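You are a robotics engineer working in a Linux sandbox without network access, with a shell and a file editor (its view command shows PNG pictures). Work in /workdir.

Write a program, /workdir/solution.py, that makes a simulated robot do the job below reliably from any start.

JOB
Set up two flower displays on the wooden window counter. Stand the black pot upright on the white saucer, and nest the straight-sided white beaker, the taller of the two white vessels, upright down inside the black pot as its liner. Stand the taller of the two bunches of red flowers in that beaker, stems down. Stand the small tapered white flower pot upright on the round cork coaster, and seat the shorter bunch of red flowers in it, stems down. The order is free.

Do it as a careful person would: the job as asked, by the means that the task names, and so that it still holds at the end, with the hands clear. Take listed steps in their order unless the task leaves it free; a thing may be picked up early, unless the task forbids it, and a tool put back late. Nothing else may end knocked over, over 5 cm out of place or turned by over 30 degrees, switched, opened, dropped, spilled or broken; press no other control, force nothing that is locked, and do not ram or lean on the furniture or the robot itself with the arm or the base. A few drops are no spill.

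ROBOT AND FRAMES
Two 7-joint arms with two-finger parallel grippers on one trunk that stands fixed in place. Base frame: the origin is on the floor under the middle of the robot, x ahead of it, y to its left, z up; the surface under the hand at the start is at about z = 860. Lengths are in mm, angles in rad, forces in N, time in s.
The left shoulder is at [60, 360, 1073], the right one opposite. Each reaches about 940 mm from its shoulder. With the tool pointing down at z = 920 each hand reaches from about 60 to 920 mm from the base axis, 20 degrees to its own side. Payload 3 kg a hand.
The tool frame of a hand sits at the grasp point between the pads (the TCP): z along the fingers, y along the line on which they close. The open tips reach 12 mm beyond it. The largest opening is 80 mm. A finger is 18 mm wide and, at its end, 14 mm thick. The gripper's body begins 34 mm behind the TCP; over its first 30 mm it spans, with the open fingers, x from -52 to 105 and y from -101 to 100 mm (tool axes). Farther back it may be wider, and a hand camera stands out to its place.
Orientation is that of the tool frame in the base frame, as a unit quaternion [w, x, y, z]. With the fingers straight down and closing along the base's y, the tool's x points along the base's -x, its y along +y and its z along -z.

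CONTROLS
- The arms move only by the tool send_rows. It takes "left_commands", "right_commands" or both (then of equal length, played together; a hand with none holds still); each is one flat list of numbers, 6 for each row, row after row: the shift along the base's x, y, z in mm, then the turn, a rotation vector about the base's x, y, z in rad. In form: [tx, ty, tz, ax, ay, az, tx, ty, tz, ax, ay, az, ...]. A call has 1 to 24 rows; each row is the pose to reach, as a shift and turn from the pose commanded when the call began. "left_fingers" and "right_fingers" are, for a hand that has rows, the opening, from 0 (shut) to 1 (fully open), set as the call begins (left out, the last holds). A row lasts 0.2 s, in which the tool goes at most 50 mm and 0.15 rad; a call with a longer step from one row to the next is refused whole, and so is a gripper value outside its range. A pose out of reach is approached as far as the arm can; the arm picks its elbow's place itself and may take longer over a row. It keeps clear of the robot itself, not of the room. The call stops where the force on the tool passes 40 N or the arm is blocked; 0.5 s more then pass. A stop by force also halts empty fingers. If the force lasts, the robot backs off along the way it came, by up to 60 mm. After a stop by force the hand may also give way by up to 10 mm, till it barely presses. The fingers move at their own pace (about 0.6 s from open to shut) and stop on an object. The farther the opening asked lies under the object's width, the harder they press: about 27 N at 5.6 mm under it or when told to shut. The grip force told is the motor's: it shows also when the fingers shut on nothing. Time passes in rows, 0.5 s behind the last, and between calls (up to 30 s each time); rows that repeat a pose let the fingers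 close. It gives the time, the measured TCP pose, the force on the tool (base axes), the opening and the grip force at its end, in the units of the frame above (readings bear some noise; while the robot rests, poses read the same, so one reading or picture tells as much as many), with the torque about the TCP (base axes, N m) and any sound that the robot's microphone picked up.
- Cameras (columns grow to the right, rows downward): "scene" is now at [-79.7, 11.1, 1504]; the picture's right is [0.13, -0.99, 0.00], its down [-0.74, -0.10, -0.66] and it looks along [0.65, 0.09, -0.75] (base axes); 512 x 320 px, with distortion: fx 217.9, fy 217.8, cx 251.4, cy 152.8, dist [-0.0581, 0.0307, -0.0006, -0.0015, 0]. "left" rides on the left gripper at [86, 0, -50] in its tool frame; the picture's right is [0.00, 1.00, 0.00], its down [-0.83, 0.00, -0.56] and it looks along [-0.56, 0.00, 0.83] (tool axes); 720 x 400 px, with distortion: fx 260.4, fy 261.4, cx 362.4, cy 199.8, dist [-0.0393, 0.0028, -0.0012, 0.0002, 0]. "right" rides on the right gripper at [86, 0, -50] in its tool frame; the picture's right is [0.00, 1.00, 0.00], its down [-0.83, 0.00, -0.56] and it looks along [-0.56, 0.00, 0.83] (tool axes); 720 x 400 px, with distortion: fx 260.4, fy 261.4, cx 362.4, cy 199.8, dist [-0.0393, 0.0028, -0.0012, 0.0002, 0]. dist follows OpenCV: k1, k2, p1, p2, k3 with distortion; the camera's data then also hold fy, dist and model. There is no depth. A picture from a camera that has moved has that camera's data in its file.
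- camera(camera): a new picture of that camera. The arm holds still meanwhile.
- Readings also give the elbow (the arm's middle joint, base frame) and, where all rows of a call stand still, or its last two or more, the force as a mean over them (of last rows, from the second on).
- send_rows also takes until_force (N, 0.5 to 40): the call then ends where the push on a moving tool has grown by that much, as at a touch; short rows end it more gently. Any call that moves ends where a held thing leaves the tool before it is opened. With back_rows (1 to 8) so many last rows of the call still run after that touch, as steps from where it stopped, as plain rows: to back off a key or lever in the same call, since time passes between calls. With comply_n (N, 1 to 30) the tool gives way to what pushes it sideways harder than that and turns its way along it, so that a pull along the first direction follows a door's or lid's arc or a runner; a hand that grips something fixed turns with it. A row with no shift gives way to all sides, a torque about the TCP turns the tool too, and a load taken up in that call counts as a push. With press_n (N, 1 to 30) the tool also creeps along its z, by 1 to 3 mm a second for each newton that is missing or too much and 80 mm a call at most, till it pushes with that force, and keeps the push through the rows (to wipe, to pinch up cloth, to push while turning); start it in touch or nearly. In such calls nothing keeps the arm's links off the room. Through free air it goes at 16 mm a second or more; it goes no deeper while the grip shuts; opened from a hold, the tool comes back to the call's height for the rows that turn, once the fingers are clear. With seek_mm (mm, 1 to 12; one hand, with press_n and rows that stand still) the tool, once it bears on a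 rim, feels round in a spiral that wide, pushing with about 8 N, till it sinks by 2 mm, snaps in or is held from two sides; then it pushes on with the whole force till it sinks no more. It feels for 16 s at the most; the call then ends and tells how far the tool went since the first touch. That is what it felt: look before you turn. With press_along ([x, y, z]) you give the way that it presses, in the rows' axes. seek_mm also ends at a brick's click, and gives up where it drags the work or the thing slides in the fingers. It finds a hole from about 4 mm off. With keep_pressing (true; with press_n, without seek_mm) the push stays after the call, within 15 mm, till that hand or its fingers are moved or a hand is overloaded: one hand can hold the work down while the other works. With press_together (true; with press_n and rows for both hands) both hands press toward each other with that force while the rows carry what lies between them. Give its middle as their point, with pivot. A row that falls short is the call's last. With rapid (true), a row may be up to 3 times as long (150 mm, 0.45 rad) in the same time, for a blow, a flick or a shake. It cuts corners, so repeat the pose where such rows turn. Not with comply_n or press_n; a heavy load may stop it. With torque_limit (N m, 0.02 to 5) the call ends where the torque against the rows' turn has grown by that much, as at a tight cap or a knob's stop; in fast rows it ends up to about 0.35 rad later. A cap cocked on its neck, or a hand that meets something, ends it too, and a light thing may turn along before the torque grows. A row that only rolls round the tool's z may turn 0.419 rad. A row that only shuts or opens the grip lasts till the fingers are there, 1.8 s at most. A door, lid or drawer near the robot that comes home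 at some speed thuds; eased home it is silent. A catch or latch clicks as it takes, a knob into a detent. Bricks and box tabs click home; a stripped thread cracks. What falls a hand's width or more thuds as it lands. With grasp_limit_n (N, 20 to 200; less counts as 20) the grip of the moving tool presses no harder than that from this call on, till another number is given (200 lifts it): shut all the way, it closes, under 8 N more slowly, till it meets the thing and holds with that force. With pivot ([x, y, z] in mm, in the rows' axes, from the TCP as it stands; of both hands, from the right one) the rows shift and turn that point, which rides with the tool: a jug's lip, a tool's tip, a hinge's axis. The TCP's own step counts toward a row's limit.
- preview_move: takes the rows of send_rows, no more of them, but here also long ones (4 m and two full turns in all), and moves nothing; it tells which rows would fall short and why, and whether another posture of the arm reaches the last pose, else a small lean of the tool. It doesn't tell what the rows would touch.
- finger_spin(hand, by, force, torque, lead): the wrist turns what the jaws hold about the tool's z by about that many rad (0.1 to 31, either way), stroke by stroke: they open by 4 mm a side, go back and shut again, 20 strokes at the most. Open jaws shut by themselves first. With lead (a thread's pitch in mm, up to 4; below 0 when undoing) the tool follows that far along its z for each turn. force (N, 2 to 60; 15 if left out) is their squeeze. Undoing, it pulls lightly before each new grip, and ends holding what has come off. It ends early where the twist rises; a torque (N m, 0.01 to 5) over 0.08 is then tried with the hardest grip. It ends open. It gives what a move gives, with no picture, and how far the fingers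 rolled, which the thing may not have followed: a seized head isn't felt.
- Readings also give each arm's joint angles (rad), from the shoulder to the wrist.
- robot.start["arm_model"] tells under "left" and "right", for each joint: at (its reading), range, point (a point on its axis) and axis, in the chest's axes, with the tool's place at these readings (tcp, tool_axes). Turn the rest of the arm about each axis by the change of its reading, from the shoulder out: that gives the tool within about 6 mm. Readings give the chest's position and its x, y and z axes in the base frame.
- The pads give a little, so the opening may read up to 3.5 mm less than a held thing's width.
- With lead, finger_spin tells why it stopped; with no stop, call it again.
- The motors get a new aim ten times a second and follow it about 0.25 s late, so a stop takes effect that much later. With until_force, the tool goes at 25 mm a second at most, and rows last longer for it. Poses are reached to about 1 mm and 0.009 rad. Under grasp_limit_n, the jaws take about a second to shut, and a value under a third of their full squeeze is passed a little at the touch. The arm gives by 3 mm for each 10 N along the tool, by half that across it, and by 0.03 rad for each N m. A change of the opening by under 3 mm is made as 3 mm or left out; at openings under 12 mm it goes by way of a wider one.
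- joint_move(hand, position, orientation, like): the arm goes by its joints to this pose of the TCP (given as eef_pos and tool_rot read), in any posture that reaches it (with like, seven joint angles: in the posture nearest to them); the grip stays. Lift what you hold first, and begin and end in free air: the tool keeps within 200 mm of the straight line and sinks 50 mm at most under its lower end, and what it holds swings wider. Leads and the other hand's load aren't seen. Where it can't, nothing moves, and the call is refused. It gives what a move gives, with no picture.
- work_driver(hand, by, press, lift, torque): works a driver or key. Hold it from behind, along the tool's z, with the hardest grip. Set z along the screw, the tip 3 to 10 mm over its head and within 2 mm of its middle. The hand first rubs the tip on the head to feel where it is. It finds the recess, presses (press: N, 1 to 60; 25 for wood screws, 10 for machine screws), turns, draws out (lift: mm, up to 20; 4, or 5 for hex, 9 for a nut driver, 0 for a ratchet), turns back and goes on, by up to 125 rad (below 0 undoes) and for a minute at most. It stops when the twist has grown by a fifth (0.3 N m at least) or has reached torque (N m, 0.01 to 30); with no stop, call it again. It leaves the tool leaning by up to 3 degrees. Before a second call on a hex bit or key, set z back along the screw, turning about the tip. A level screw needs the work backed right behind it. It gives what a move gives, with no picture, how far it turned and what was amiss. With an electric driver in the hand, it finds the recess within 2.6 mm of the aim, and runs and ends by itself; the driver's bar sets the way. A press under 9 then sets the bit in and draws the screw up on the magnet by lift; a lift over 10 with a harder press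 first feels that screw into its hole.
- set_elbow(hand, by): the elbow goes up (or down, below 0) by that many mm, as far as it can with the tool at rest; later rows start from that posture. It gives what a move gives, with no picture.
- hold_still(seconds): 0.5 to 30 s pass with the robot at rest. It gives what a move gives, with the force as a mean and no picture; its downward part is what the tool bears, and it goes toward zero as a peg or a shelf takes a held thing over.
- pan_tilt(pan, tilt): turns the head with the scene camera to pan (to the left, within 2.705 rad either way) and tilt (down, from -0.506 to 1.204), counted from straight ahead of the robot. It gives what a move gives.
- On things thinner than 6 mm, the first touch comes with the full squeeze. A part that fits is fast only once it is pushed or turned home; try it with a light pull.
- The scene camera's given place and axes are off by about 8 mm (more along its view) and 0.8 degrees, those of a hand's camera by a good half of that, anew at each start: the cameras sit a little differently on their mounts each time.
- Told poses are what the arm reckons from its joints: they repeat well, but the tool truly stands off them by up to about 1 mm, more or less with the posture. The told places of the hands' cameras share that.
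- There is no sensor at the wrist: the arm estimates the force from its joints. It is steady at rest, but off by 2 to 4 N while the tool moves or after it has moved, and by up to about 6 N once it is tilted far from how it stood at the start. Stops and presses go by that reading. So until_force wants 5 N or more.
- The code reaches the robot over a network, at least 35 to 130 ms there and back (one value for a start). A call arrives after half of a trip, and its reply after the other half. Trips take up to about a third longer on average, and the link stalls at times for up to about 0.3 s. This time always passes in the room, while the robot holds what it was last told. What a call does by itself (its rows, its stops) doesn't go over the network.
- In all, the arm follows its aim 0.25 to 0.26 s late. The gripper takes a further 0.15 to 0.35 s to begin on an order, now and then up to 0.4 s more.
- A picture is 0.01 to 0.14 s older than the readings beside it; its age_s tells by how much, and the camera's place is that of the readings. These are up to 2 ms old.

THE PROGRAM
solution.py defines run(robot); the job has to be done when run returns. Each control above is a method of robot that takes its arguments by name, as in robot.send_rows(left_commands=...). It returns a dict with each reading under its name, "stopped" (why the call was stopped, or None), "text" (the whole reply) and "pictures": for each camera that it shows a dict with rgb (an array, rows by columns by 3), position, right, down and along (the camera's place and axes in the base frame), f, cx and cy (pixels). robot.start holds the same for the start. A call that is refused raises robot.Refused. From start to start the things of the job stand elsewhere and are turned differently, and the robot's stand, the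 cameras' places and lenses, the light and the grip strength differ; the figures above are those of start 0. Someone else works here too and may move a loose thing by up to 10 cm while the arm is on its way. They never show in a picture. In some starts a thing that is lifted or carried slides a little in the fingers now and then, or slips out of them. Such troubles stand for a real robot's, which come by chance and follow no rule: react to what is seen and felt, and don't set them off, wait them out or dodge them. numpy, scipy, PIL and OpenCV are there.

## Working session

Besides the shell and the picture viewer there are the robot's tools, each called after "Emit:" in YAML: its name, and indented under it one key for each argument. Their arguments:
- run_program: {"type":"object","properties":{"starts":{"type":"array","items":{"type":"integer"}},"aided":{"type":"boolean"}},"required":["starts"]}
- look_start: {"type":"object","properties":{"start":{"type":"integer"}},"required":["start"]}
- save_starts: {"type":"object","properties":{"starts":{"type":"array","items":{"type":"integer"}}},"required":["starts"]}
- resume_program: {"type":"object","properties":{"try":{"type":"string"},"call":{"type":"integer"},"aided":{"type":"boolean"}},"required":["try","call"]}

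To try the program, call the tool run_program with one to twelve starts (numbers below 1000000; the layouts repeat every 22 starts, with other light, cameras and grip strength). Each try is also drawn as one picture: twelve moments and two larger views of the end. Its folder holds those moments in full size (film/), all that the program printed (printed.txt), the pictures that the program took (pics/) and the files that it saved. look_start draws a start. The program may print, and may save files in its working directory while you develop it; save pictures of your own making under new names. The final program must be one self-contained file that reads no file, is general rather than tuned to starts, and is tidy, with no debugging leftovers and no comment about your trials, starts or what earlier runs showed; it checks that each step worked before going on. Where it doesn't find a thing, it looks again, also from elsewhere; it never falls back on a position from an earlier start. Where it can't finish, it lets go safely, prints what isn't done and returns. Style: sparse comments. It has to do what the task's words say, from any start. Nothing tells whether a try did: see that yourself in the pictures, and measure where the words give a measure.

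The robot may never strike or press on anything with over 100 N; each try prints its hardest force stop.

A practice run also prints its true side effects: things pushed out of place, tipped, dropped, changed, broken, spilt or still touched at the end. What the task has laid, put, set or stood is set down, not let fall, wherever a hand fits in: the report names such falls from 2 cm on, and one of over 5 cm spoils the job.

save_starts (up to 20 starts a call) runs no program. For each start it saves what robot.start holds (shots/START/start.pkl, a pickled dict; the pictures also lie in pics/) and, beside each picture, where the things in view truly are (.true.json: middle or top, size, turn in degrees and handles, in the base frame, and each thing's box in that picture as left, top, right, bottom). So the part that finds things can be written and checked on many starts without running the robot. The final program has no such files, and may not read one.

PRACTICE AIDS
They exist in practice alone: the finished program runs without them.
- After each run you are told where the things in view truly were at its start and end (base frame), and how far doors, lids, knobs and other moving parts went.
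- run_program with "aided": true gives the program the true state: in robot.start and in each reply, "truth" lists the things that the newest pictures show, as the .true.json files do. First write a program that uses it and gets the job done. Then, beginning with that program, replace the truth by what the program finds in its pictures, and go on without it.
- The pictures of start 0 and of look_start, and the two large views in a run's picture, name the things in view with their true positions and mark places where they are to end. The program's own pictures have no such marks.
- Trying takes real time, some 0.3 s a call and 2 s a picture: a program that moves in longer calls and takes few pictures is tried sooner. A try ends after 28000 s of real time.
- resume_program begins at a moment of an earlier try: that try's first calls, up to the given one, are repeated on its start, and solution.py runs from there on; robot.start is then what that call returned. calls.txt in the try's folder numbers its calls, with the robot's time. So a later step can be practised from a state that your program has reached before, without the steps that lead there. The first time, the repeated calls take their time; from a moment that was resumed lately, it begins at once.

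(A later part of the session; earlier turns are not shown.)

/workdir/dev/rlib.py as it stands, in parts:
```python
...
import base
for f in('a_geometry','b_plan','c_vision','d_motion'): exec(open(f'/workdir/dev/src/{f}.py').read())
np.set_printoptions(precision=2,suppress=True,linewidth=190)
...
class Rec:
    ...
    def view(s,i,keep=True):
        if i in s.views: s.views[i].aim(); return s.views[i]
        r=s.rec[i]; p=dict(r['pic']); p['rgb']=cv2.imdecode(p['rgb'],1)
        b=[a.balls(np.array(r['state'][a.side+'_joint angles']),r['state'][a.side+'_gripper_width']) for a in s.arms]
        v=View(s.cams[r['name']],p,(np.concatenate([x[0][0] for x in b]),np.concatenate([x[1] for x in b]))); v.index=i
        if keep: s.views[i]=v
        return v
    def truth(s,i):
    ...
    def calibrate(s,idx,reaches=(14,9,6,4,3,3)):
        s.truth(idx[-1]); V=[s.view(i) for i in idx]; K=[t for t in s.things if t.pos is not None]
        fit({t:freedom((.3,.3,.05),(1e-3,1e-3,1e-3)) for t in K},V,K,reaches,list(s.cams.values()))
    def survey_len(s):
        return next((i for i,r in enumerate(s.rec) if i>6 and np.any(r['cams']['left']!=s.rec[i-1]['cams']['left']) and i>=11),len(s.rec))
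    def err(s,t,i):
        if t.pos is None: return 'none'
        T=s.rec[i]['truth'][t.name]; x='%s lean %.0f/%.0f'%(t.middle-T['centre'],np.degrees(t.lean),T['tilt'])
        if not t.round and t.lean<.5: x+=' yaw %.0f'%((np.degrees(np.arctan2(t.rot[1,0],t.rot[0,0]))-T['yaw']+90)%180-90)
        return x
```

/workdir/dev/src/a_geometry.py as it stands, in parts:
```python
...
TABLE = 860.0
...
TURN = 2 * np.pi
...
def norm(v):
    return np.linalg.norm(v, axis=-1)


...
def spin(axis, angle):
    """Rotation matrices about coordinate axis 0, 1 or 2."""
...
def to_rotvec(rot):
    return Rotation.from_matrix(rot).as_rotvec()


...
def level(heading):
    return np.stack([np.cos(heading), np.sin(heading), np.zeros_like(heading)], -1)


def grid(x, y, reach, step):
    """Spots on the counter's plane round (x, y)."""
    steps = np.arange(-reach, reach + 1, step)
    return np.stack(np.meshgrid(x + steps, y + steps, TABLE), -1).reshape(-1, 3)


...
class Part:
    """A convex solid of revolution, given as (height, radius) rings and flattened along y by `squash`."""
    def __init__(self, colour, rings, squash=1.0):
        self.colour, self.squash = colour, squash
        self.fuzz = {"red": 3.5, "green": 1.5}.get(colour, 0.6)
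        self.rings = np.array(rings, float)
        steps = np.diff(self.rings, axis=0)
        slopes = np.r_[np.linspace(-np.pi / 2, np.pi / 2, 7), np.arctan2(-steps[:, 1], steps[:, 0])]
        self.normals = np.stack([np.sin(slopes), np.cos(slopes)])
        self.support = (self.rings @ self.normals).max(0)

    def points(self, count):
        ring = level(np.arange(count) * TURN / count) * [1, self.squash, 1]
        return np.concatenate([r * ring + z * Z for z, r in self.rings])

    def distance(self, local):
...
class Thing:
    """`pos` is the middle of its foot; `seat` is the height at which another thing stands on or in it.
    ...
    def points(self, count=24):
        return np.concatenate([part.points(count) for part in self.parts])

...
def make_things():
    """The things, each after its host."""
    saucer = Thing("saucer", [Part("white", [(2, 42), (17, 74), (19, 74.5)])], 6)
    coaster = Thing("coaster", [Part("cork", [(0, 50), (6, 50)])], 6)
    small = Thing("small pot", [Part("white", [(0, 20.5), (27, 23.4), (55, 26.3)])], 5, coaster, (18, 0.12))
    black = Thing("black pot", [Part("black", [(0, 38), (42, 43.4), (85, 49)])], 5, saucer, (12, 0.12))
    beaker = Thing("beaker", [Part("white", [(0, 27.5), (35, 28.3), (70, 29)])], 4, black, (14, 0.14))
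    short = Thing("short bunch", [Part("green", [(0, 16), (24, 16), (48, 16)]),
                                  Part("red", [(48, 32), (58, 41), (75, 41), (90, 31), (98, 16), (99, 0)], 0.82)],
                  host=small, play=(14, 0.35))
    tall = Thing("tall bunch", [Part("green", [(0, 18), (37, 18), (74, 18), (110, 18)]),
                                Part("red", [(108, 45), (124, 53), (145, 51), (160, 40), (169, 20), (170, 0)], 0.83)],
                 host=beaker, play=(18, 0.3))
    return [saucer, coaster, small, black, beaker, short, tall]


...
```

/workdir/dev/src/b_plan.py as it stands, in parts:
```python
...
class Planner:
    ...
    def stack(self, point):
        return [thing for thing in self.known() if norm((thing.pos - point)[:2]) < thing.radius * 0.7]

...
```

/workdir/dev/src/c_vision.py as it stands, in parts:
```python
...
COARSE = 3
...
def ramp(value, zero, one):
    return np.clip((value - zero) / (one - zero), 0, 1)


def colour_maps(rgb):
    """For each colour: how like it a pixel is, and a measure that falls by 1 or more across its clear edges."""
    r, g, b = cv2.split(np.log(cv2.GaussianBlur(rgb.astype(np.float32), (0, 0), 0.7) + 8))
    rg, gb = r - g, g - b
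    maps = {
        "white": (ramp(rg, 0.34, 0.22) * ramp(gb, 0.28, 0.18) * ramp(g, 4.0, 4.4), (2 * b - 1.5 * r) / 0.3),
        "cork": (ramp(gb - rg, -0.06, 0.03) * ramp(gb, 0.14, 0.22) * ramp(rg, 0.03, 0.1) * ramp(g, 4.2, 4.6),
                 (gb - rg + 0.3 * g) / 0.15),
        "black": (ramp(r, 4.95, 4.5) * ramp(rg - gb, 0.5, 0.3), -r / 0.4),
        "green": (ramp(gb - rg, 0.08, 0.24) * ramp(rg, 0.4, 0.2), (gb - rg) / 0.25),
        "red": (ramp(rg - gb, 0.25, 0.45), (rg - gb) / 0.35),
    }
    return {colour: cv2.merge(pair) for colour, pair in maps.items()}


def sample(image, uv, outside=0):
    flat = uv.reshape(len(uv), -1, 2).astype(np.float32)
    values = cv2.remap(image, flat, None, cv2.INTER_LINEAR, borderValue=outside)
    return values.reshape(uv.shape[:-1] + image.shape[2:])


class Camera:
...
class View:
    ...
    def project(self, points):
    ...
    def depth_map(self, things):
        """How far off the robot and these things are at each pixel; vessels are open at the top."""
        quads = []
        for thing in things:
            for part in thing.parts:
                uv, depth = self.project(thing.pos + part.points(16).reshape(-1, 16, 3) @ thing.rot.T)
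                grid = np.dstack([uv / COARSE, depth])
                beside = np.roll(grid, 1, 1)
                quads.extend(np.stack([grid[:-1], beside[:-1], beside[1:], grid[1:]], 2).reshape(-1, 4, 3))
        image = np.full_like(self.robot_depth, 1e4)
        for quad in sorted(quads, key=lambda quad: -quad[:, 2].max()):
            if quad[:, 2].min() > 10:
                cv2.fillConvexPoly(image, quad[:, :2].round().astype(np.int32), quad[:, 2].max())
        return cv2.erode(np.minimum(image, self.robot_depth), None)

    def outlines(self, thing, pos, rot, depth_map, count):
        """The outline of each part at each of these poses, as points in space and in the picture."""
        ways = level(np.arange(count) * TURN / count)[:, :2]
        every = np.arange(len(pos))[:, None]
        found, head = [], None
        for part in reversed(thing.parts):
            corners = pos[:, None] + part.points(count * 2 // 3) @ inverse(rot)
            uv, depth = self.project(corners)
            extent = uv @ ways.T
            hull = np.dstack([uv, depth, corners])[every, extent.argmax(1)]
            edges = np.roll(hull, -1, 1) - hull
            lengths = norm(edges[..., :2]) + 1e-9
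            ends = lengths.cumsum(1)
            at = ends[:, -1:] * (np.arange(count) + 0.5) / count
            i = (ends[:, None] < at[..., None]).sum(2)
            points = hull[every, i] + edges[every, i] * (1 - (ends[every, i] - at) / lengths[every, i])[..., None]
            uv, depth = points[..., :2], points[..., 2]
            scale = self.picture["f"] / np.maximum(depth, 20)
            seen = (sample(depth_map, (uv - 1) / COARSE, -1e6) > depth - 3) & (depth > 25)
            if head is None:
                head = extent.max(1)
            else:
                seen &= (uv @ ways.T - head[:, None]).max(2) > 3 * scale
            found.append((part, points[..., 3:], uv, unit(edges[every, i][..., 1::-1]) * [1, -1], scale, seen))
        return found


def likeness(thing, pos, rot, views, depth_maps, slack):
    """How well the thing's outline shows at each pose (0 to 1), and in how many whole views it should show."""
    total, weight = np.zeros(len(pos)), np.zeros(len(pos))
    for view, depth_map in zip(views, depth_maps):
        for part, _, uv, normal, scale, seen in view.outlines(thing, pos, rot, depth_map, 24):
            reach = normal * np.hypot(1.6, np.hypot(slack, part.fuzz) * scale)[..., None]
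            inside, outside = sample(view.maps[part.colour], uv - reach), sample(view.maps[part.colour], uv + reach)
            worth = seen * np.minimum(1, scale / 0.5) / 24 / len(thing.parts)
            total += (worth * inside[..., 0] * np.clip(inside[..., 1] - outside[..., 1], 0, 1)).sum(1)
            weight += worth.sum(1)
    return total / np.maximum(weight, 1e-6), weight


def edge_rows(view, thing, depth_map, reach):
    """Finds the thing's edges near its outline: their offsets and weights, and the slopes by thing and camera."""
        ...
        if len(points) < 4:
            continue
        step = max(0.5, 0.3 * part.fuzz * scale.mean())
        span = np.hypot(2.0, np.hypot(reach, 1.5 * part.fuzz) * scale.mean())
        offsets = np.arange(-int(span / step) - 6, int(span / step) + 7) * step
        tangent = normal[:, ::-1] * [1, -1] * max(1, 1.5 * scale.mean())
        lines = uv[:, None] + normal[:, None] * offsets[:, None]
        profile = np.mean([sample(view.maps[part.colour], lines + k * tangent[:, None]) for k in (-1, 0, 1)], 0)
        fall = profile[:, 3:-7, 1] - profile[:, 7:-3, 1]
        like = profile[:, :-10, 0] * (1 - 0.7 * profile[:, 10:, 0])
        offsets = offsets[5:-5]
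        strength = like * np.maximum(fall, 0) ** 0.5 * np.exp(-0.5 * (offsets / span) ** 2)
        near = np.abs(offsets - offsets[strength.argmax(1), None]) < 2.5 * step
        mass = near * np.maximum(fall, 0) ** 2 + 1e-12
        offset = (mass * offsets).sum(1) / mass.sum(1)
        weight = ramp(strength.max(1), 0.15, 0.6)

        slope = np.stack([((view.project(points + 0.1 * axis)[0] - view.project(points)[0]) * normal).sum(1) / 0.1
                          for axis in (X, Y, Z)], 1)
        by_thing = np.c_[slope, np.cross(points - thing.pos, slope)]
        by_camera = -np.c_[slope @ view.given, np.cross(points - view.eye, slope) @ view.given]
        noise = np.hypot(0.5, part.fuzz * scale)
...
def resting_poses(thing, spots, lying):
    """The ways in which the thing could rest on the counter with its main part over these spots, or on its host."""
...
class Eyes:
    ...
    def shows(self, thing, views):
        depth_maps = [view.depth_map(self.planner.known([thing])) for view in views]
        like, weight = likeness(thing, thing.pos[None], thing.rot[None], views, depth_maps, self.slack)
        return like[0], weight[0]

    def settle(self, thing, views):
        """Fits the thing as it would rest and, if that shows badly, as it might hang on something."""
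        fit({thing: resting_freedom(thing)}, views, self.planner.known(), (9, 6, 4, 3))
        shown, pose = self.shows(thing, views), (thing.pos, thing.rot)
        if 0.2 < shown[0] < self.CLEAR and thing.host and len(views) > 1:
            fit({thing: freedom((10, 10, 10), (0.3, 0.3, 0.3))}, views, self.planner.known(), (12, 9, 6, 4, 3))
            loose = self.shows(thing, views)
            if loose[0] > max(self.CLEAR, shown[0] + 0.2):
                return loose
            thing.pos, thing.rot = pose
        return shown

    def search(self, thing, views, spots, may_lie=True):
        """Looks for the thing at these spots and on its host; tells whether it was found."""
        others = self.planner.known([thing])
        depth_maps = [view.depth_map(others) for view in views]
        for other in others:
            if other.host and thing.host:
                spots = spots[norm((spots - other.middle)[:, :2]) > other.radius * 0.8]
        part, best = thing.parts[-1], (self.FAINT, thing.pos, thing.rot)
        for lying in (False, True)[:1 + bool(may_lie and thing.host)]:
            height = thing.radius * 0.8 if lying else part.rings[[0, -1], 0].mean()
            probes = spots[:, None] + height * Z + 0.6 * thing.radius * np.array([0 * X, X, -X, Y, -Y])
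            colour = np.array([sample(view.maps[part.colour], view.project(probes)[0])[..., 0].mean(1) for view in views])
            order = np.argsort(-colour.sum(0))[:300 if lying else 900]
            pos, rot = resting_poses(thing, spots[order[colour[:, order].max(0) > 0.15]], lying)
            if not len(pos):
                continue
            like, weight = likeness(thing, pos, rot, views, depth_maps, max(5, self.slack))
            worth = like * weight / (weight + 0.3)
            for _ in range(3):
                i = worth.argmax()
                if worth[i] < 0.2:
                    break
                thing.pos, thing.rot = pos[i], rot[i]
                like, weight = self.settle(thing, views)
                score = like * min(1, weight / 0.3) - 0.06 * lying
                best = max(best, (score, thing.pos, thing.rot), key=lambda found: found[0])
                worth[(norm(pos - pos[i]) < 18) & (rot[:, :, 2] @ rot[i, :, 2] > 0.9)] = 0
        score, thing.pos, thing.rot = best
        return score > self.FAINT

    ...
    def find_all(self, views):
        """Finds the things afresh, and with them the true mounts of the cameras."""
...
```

View /workdir/dev/m_short.png

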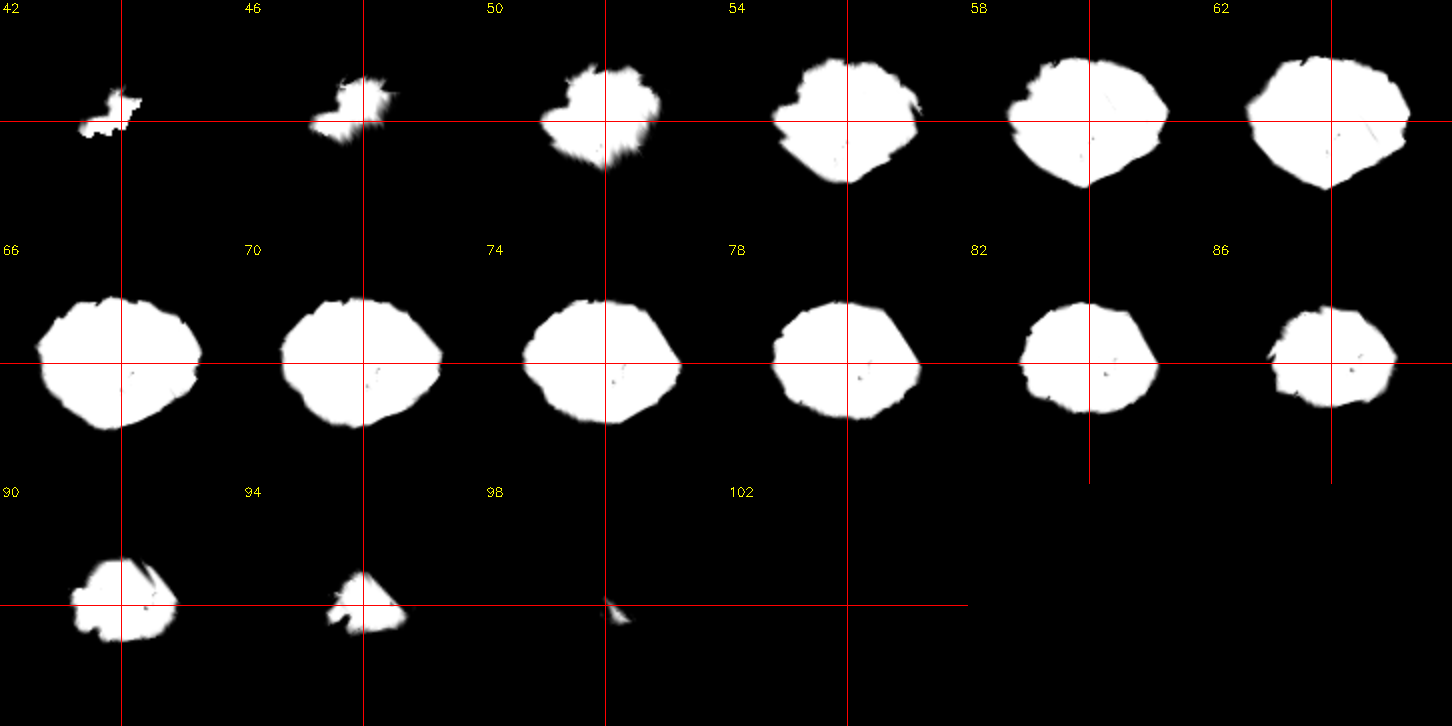

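View /workdir/dev/m_small.png

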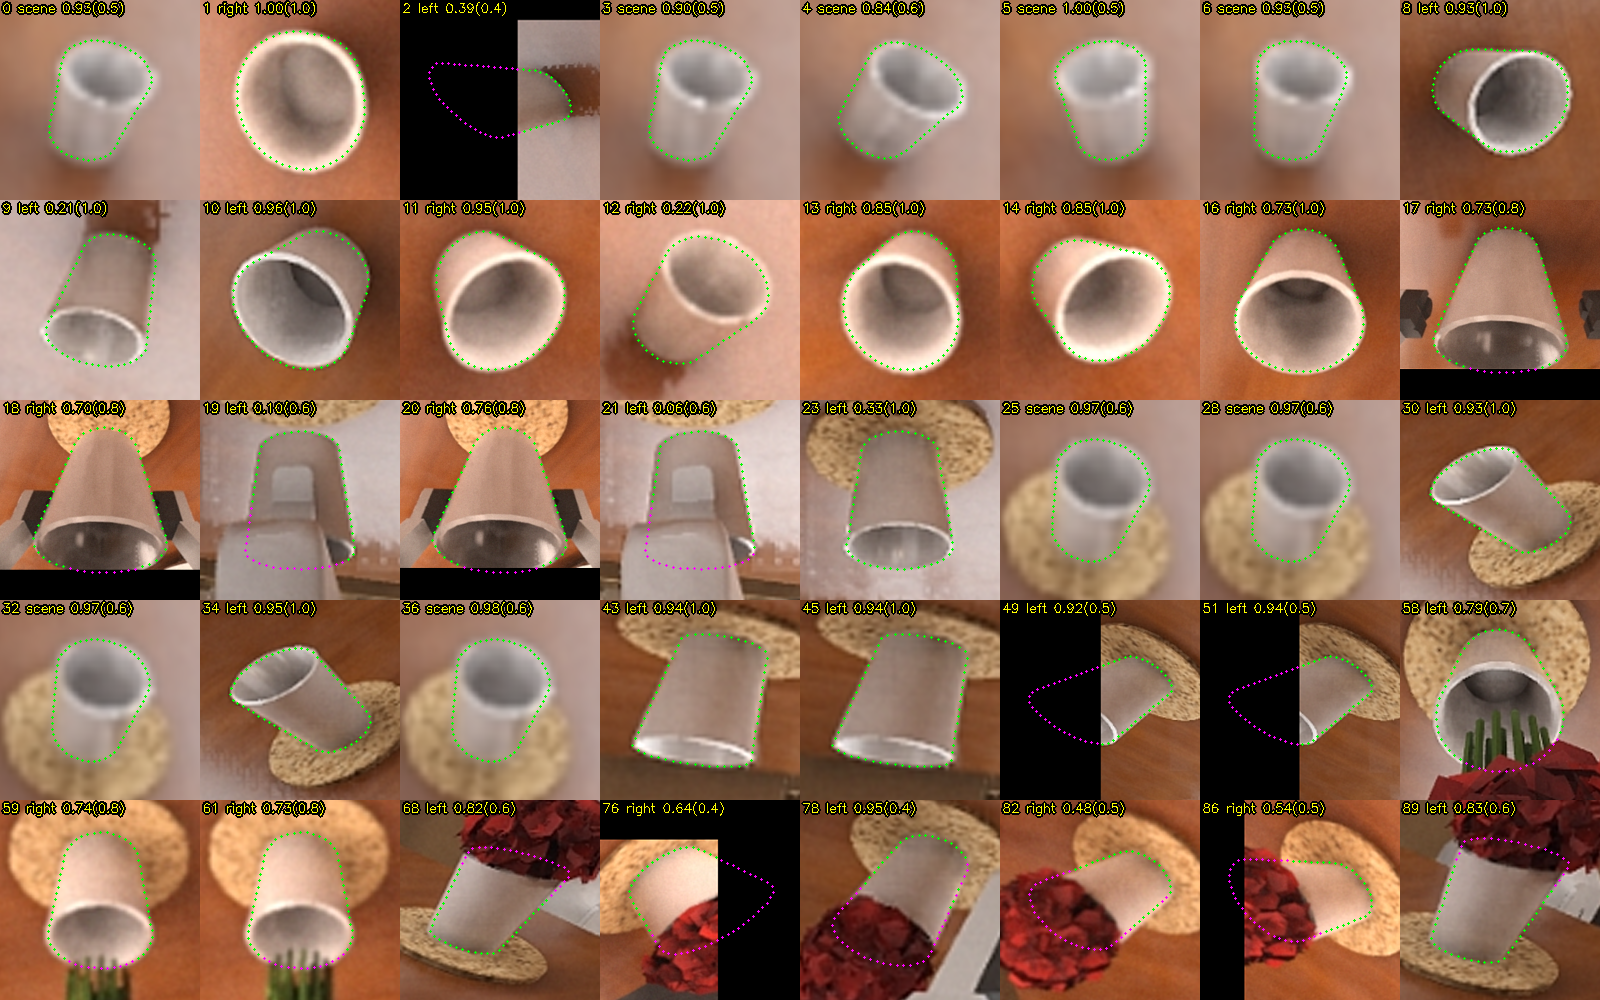

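View /workdir/dev/m_beaker.png

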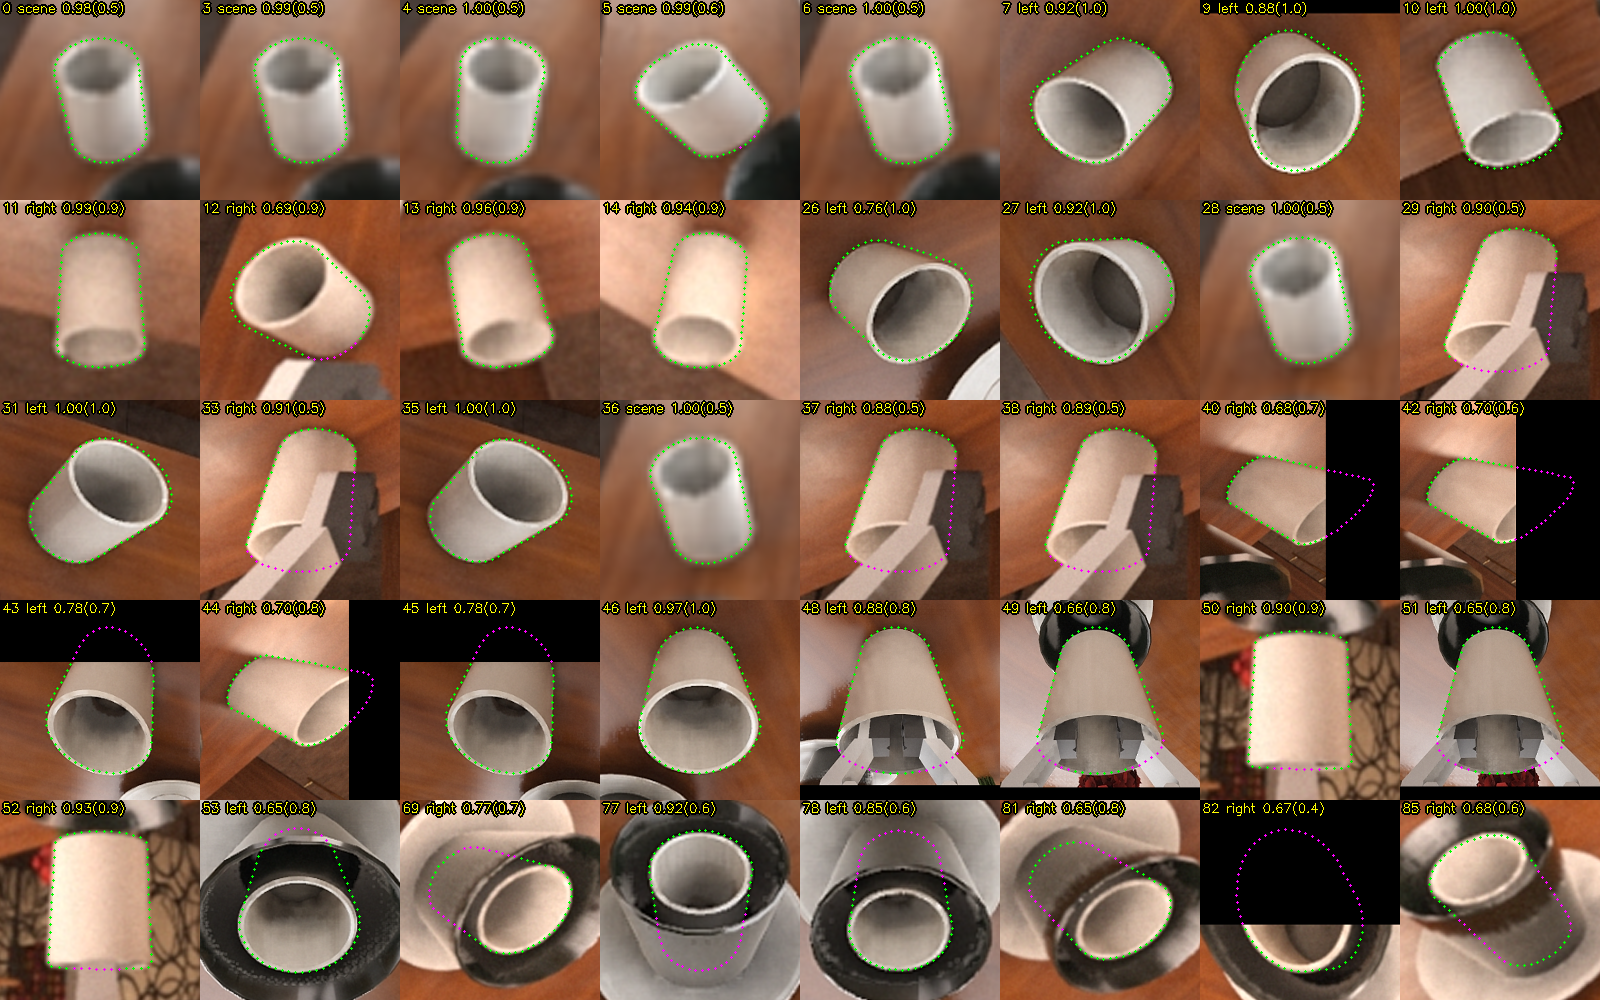

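```bash
cd /workdir && python - <<'EOF'
import re
def sub(f,a,b,n=1):
    s=open(f).read(); assert s.count(a)>=1,(f,a); open(f,'w').write(s.replace(a,b) if n==0 else s.replace(a,b,n))
A,C='dev/src/a_geometry.py','dev/src/c_vision.py'
sub(A,'''{"red": 3.5, "green": 1.5}.get(colour, 0.6)''','''{"red": 2.5, "green": 1.2, "black": 1.0, "glaze": 1.0}.get(colour, 0.6)''')
sub(A,'''    def points(self, count):
        ring = level(np.arange(count) * TURN / count) * [1, self.squash, 1]
        return np.concatenate([r * ring + z * Z for z, r in self.rings])
''','''    def points(self, count, finely=False):
        heights, radii = self.rings.T
        if finely:
            heights = np.linspace(heights[0], heights[-1], int(np.ceil(np.ptp(heights) / 14)) + 1)
            radii = np.interp(heights, *self.rings.T)
        ring = level(np.arange(count) * TURN / count) * [1, self.squash, 1]
        return (radii[:, None, None] * ring + heights[:, None, None] * Z).reshape(-1, 3)
''')
sub(A,'''[Part("white", [(0, 20.5), (27, 23.4), (55, 26.3)])]''','''[Part("white", [(0, 20.5), (55, 26.3)])]''')
sub(A,'''    black = Thing("black pot", [Part("black", [(0, 38), (42, 43.4), (85, 49)])], 5, saucer, (12, 0.12))''',
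'''    # Its glaze mirrors what is round it; only its mouth looks black.
    black = Thing("black pot", [Part("glaze", [(0, 38), (85, 49)]), Part("black", [(85, 48.5)])], 5, saucer, (12, 0.12))''')
sub(A,'[(0, 27.5), (35, 28.3), (70, 29)]','[(0, 27.5), (70, 29)]')
sub(A,'[(0, 16), (24, 16), (48, 16)]','[(0, 16), (48, 16)]')
sub(A,'[(0, 18), (37, 18), (74, 18), (110, 18)]','[(0, 18), (110, 18)]')
sub(A,'[(48, 32), (58, 41), (75, 41), (90, 31), (98, 16), (99, 0)], 0.82','[(50, 28), (57, 37.5), (66, 39.5), (78, 36), (90, 26), (98, 8)], 0.8')
sub(A,'[(108, 45), (124, 53), (145, 51), (160, 40), (169, 20), (170, 0)], 0.83','[(110, 44), (120, 50), (132, 49), (148, 41), (161, 28), (169, 8)], 0.85')
sub(A,'''        return np.concatenate([part.points(count) for part in self.parts])''','''        return np.concatenate([part.points(count, True) for part in self.parts])''')
s=open(C).read()
i,j=s.index('def colour_maps'),s.index('def sample')
s=s[:i]+'''def colour_maps(rgb):
    """For each colour: how like it a pixel is, a measure that falls across its edges, and one that may go either way."""
    r, g, b = cv2.split(np.log(cv2.GaussianBlur(rgb.astype(np.float32), (0, 0), 0.7) + 8))
    rg, gb, none = r - g, g - b, 0 * g
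    maps = {
        "white": (ramp(rg, 0.36, 0.26) * ramp(gb, 0.3, 0.2) * ramp(g, 4.0, 4.4), (2 * b - 1.5 * r) / 0.3, g / 0.25),
        "cork": (ramp(gb - rg, -0.06, 0.03) * ramp(gb, 0.14, 0.22) * ramp(rg, 0.03, 0.1) * ramp(g, 4.2, 4.6),
                 (gb - rg + 0.3 * g) / 0.15, none),
        "black": (ramp(r, 4.8, 4.3) * ramp(rg, 0.55, 0.35), -r / 0.4, none),
        "glaze": (ramp(rg - gb, 0.5, 0.3), -r / 0.25, none),
        "green": (ramp(gb - rg, 0.08, 0.24) * ramp(rg, 0.4, 0.2), (gb - rg) / 0.25, none),
        "red": (ramp(rg - gb, 0.25, 0.45), (rg - gb) / 0.35, none),
    }
    return {colour: cv2.merge(layers) for colour, layers in maps.items()}


def contrast(inside, outside):
    return np.maximum(inside[..., 1] - outside[..., 1], np.abs(inside[..., 2] - outside[..., 2]))


'''+s[j:]
open(C,'w').write(s)
sub(C,'part.points(16).reshape(-1, 16, 3)','part.points(16, True).reshape(-1, 16, 3)')
sub(C,'''                grid = np.dstack([uv / COARSE, depth])
                beside = np.roll(grid, 1, 1)
                quads.extend(np.stack([grid[:-1], beside[:-1], beside[1:], grid[1:]], 2).reshape(-1, 4, 3))''',
'''                mesh = np.dstack([uv / COARSE, depth])
                beside = np.roll(mesh, 1, 1)
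                quads.extend(np.stack([mesh[:-1], beside[:-1], beside[1:], mesh[1:]], 2).reshape(-1, 4, 3))''')
sub(C,'''            if head is None:
                head = extent.max(1)
''','''            if head is None:
                turned_away = (len(part.rings) == 1) & (((self.eye - corners[:, 0]) * rot[:, :, 2]).sum(1) < 0)
                head = extent.max(1) - 1e4 * turned_away[:, None]
                seen &= ~turned_away[:, None]
''')
sub(C,'np.clip(inside[..., 1] - outside[..., 1], 0, 1)','np.minimum(contrast(inside, outside), 1)')
sub(C,'''        fall = profile[:, 3:-7, 1] - profile[:, 7:-3, 1]
        like = profile[:, :-10, 0] * (1 - 0.7 * profile[:, 10:, 0])''','''        fall = contrast(profile[:, 3:-7], profile[:, 7:-3])
        like = profile[:, :-10, 0] * (1 - 0.6 * profile[:, 10:, 0])''')
sub(C,'np.maximum(fall, 0) ** 0.5','np.sqrt(fall)')
sub(C,'near * np.maximum(fall, 0) ** 2','near * fall ** 2')
sub(C,'''            probes = spots[:, None] + height * Z + 0.6 * thing.radius * np.array([0 * X, X, -X, Y, -Y])
            colour = np.array([sample(view.maps[part.colour], view.project(probes)[0])[..., 0].mean(1) for view in views])
            order = np.argsort(-colour.sum(0))[:300 if lying else 900]
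            pos, rot = resting_poses(thing, spots[order[colour[:, order].max(0) > 0.15]], lying)
''','''            rings = thing.radius * np.array([0.5, 1.6])[:, None, None] * level(np.arange(6) * TURN / 6)
            probes = spots[:, None, None] + height * Z + rings
            colour = np.array([sample(view.maps[part.colour], view.project(probes)[0])[..., 0].mean(2) for view in views])
            blob = (colour[..., 0] * (1.2 - colour[..., 1])).sum(0)
            order = np.argsort(-blob)[:250 if lying else 900]
            pos, rot = resting_poses(thing, spots[order[blob[order] > 0.03]], lying)
''')
sub(C,'''            if loose[0] > max(self.CLEAR, shown[0] + 0.2):''','''            low = (thing.pos + thing.points() @ thing.rot.T)[:, 2].min()
            if loose[0] > max(self.CLEAR, shown[0] + 0.2) and low > TABLE - 3:''')
EOF
cat > dev/t5.py <<'EOF'
# fit ring sizes to edges, with true poses
from rlib import *
from scipy.optimize import least_squares
Rs=[Rec(a) for a in sys.argv[1:]]
for R in Rs: R.calibrate(range(R.survey_len()))
def edges(view,thing,dm,reach=3):
    out=[]
    for part,*o in view.outlines(thing,thing.pos[None],thing.rot[None],dm,60):
        t=Thing.__new__(Thing); t.__dict__=dict(thing.__dict__)
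        class V: 
            pass
        v=View.__new__(View); v.__dict__=dict(view.__dict__); v.outlines=lambda *a,part=part,o=o:[(part,*o)]
        rows=edge_rows(v,thing,dm,reach)
        if not len(rows): continue
        P,uv,n,sc,seen=(a[0] for a in o); noise=np.hypot(.5,part.fuzz*sc[seen])
        out.append((thing.parts.index(part),uv[seen]+n[seen]*(rows[:,0]*noise)[:,None],n[seen],sc[seen],rows[:,1]))
    return out
for name in Rs[0].T:
  parts=Rs[0].T[name].parts
  for it in range(2):
    D=[]
    for R in Rs:
        R.T[name].parts=parts
        for i in range(len(R)):
            R.truth(i); t=R.T[name]
            if t.pos is None or R.rec[i]['name']=='scene' or t.tilt>1 or R.rec[i]['held']==name: continue
            v=R.view(i,False) if len(Rs)>2 else R.view(i)
            if norm(v.eye-t.middle)>480: continue
            for e in edges(v,t,v.depth_map([o for o in R.things if o is not t and o.pos is not None])):
                v2=View.__new__(View); v2.picture={k:x for k,x in v.picture.items() if k!='rgb'}; v2.eye=v.eye; v2.axes=v.axes
                D.append((v2,t.pos,t.rot,*e))
    for k,p in enumerate(parts):
        x0=np.r_[p.rings.ravel(),p.squash]; sig=np.r_[np.tile([1.,3.],len(p.rings)),.05 if p.squash<1 else 1e-4]
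        def res(x):
            q=Part(p.colour,x[:-1].reshape(-1,2),x[-1]); pts=q.points(40); r=[]
            for v,pos,rot,kk,e,n,sc,w in D:
                if kk==k:
                    uv=v.project(pos+pts@rot.T)[0]; r.append(((uv@n.T).max(0)-(e*n).sum(1))/sc*np.sqrt(w))
            return np.r_[np.concatenate(r),(x-x0)/sig*6]
        r=least_squares(res,x0,loss='soft_l1',f_scale=1.5,diff_step=None,max_nfev=12)
        parts[k]=Part(p.colour,r.x[:-1].reshape(-1,2),r.x[-1] if p.squash<1 else 1.0)
        if it: print(name,p.colour,[tuple(float(b) for b in a.round(1)) for a in parts[k].rings],'%.3f'%r.x[-1],'rms %.2f med %.2f n %d'%(r.fun.std(),np.median(abs(r.fun)),len(r.fun)))
EOF
export OMP_NUM_THREADS=1; time python dev/t5.py 016
```

```text
saucer white [(2.0, 42.2), (18.6, 75.2), (19.9, 75.2)] 1.000 rms 1.01 med 0.67 n 2089
coaster cork [(3.1, 50.0), (5.6, 50.0)] 1.000 rms 0.95 med 0.64 n 1089
small pot white [(-0.3, 20.7), (55.8, 27.1)] 1.000 rms 0.95 med 0.58 n 1211
black pot glaze [(-0.3, 37.0), (85.0, 47.6)] 1.000 rms 0.86 med 0.53 n 1046
black pot black [(85.2, 47.5)] 1.000 rms 1.16 med 0.57 n 2075
beaker white [(-0.2, 27.6), (70.9, 28.8)] 1.000 rms 1.14 med 0.64 n 1397
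short bunch green [(0.3, 15.6), (48.0, 15.7)] 1.000 rms 1.65 med 1.41 n 318
short bunch red [(50.2, 31.3), (55.9, 38.6), (65.9, 39.5), (78.0, 35.7), (89.2, 25.5), (96.8, 7.0)] 0.806 rms 1.84 med 1.23 n 998
tall bunch green [(1.2, 16.6), (109.9, 17.8)] 1.000 rms 1.41 med 1.05 n 1019
tall bunch red [(110.2, 47.3), (120.0, 51.6), (132.2, 50.4), (148.0, 40.7), (159.0, 29.2), (165.8, 8.3)] 0.803 rms 2.05 med 1.39 n 1754
real	0m10.679s
user	0m9.041s
sys	0m1.585s
```

```bash
cd /workdir && cat > dev/ed.py <<'EOF'
A,B,C,D,E=['/workdir/dev/src/%s.py'%n for n in('a_geometry','b_plan','c_vision','d_motion','e_job')]
def sub(f,a,b,n=1):
    s=open(f).read(); assert s.count(a)>=1,(f,a); open(f,'w').write(s.replace(a,b) if n==0 else s.replace(a,b,n))
def between(f,a,b,new):
    s=open(f).read(); i=s.index(a); j=s.index(b,i) if b else len(s); open(f,'w').write(s[:i]+new+s[j:])
EOF
python - <<'EOF'
import sys; sys.path.insert(0,'dev')
from ed import *
sub(A,'[(2, 42), (17, 74), (19, 74.5)]','[(2, 42), (18, 74.8), (20, 74.8)]')
sub(A,'[(0, 50), (6, 50)]','[(2, 50), (6, 50)]')
sub(A,'[(0, 20.5), (55, 26.3)]','[(0, 20.6), (55.5, 26.8)]')
sub(A,'[Part("glaze", [(0, 38), (85, 49)]), Part("black", [(85, 48.5)])]','[Part("glaze", [(0, 37.2), (85, 48.2)]), Part("black", [(85, 47.5)])]')
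sub(A,'[(0, 27.5), (70, 29)]','[(0, 27.6), (70.5, 28.8)]')
sub(A,'[(0, 16), (48, 16)]','[(0, 15.7), (48, 15.7)]')
sub(A,'[(0, 18), (110, 18)]','[(0, 17), (110, 17.8)]')
sub(A,'[(50, 28), (57, 37.5), (66, 39.5), (78, 36), (90, 26), (98, 8)], 0.8','[(50, 31), (56, 38.5), (66, 39.5), (78, 36), (89, 26), (98, 6)], 0.8')
sub(A,'[(110, 44), (120, 50), (132, 49), (148, 41), (161, 28), (169, 8)], 0.85','[(110, 47), (120, 51.5), (132, 50), (148, 41), (159, 29), (168, 5)], 0.81')
EOF
cat > dev/t6.py <<'EOF'
# find_all from the first views, then per-view scores and single-view fits
from rlib import *
S={}
for a in sys.argv[1:]:
    R=Rec(a); n=R.survey_len(); print('==',R.dir,n)
    for k,slack in((4,8),(n,4)):
        t0=time.time(); R.eyes.slack=slack; V=[R.view(i) for i in range(k)]; R.eyes.find_all(V)
        print(k,'%.0fs'%(time.time()-t0),*['\n   %-11s %s %s'%(t.name,R.err(t,0),t.pos is not None and '%.2f(%.1f)'%R.eyes.shows(t,V)) for t in R.things])
    R.eyes.slack=1.5; rng=np.random.default_rng(0)
    for i in range(3,len(R)):
        v=R.view(i,False)
        for t in R.things:
            R.truth(i)
            if t.pos is None or t.tilt>1 or R.rec[i]['held']==t.name or norm(v.eye-t.middle)>500 and R.rec[i]['name']!='scene': continue
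            l,w=R.eyes.shows(t,[v])
            if w<.3: continue
            p,r=t.pos,t.rot; t.pos=p+np.r_[rng.normal(0,2.5,2),0]*(t.round or p[2]<862); t.rot=spin(2,rng.normal(0,.2))@r
            l2,w2=R.eyes.settle(t,[v]); yaw=0 if t.round else abs(np.degrees(to_rotvec(t.rot@r.T)[2]))
            S.setdefault((t.name,R.rec[i]['name']=='scene'),[]).append((l,l2,norm(t.pos-p),yaw,int(a[:3]) if '_' not in a else int(a.split('start')[1]),i))
for k,x in sorted(S.items()):
    x=np.array(x); print('%-22s n%4d like@truth'%(k,len(x)),np.percentile(x[:,0],[2,10,50]),'fitted',np.percentile(x[:,1],[2,10,50]),'err',np.percentile(x[:,2],[50,90,100]),'yaw',np.percentile(x[:,3],[50,90]),'worst',[(int(r[4]),int(r[5])) for r in x[np.argsort(x[:,1])[:3]]],[(int(r[4]),int(r[5])) for r in x[np.argsort(-x[:,2])[:3]]])
EOF
export OMP_NUM_THREADS=1; time python dev/t6.py 016
```

```text
== /workdir/runs/016_start0 15
4 3s 
   saucer      [-3.17 -0.61  0.01] lean 0/0 1.00(2.8) 
   coaster     [-2.11  1.76 -0.  ] lean 0/0 1.00(1.1) 
   small pot   [-3.69  1.56 -0.25] lean 0/0 0.96(2.4) 
   black pot   [ 1.39  1.19 -0.5 ] lean 0/0 0.98(0.9) 
   beaker      [-1.08  0.26  0.25] lean 0/0 0.99(1.3) 
   short bunch [-2.83 -1.44 -1.  ] lean 0/0 yaw 18 0.89(2.1) 
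   tall bunch  [-3.34  0.54 -1.  ] lean 0/0 yaw 1 0.96(2.2)
15 10s 
   saucer      [-0.22 -1.64 -0.01] lean 0/0 1.00(12.3) 
   coaster     [ 0.67 -0.26 -0.04] lean 0/0 0.99(9.0) 
   small pot   [-0.07  0.13 -0.28] lean 0/0 0.90(11.9) 
   black pot   [ 0.64 -1.69 -0.52] lean 0/0 0.88(7.4) 
   beaker      [ 0.16 -2.42  0.27] lean 0/0 0.99(10.2) 
   short bunch [-0.92 -1.42 -1.01] lean 0/0 yaw 18 0.92(8.2) 
   tall bunch  [-0.91  0.54 -1.  ] lean 0/0 yaw 2 0.94(8.9)
('beaker', False)      n  29 like@truth [0.65 0.81 0.9 ] fitted [0.74 0.89 0.98] err [1.45 2.7  6.22] yaw [0. 0.] worst [(16, 53), (16, 82), (16, 77)] [(16, 82), (16, 12), (16, 35)]
('beaker', True)       n   7 like@truth [1. 1. 1.] fitted [0.99 1.   1.  ] err [1.85 1.92 1.94] yaw [0. 0.] worst [(16, 3), (16, 4), (16, 5)] [(16, 32), (16, 36), (16, 3)]
('black pot', False)   n  37 like@truth [0.46 0.53 0.65] fitted [0.48 0.58 0.67] err [1.53 2.67 4.73] yaw [0. 0.] worst [(16, 84), (16, 54), (16, 95)] [(16, 22), (16, 53), (16, 96)]
('black pot', True)    n   8 like@truth [0.84 0.89 0.93] fitted [0.84 0.89 0.94] err [2.13 2.23 2.35] yaw [0. 0.] worst [(16, 5), (16, 6), (16, 3)] [(16, 3), (16, 25), (16, 36)]
('coaster', False)     n  30 like@truth [0.   0.77 0.96] fitted [0.   0.87 1.  ] err [1.99 3.62 4.93] yaw [0. 0.] worst [(16, 91), (16, 93), (16, 12)] [(16, 68), (16, 89), (16, 88)]
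('coaster', True)      n  14 like@truth [1. 1. 1.] fitted [0.99 1.   1.  ] err [0.46 0.72 1.38] yaw [0. 0.] worst [(16, 28), (16, 67), (16, 87)] [(16, 4), (16, 25), (16, 5)]
('saucer', False)      n  47 like@truth [0.77 0.87 0.99] fitted [0.79 0.92 1.  ] err [1.87 2.77 3.4 ] yaw [0. 0.] worst [(16, 48), (16, 34), (16, 47)] [(16, 41), (16, 43), (16, 45)]
('saucer', True)       n  11 like@truth [1. 1. 1.] fitted [1. 1. 1.] err [5.14 5.5  5.63] yaw [0. 0.] worst [(16, 3), (16, 4), (16, 5)] [(16, 79), (16, 71), (16, 83)]
('short bunch', False) n  20 like@truth [0.57 0.6  0.91] fitted [0.82 0.91 0.97] err [1.72 2.99 3.51] yaw [ 5.5  12.79] worst [(16, 53), (16, 49), (16, 57)] [(16, 53), (16, 51), (16, 41)]
('short bunch', True)  n   4 like@truth [0.78 0.78 0.79] fitted [0.79 0.79 0.79] err [1.47 1.89 2.06] yaw [16.99 20.16] worst [(16, 5), (16, 3), (16, 6)] [(16, 6), (16, 5), (16, 4)]
('small pot', False)   n  25 like@truth [0.42 0.61 0.82] fitted [0.57 0.77 0.9 ] err [1.57 3.09 3.23] yaw [0. 0.] worst [(16, 12), (16, 76), (16, 82)] [(16, 68), (16, 82), (16, 51)]
('small pot', True)    n   8 like@truth [0.9  0.91 0.97] fitted [0.91 0.91 0.98] err [1.   1.63 2.06] yaw [0. 0.] worst [(16, 3), (16, 4), (16, 6)] [(16, 5), (16, 3), (16, 25)]
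('tall bunch', False)  n  33 like@truth [0.39 0.73 0.83] fitted [0.78 0.81 0.88] err [1.83 4.08 5.49] yaw [3.44 8.08] worst [(16, 89), (16, 64), (16, 68)] [(16, 41), (16, 54), (16, 52)]
('tall bunch', True)   n  11 like@truth [0.93 0.94 0.95] fitted [0.92 0.93 0.94] err [1.96 2.94 3.37] yaw [13.63 20.83] worst [(16, 71), (16, 6), (16, 4)] [(16, 25), (16, 71), (16, 4)]
real	0m20.573s
user	0m19.733s
sys	0m0.995s
```

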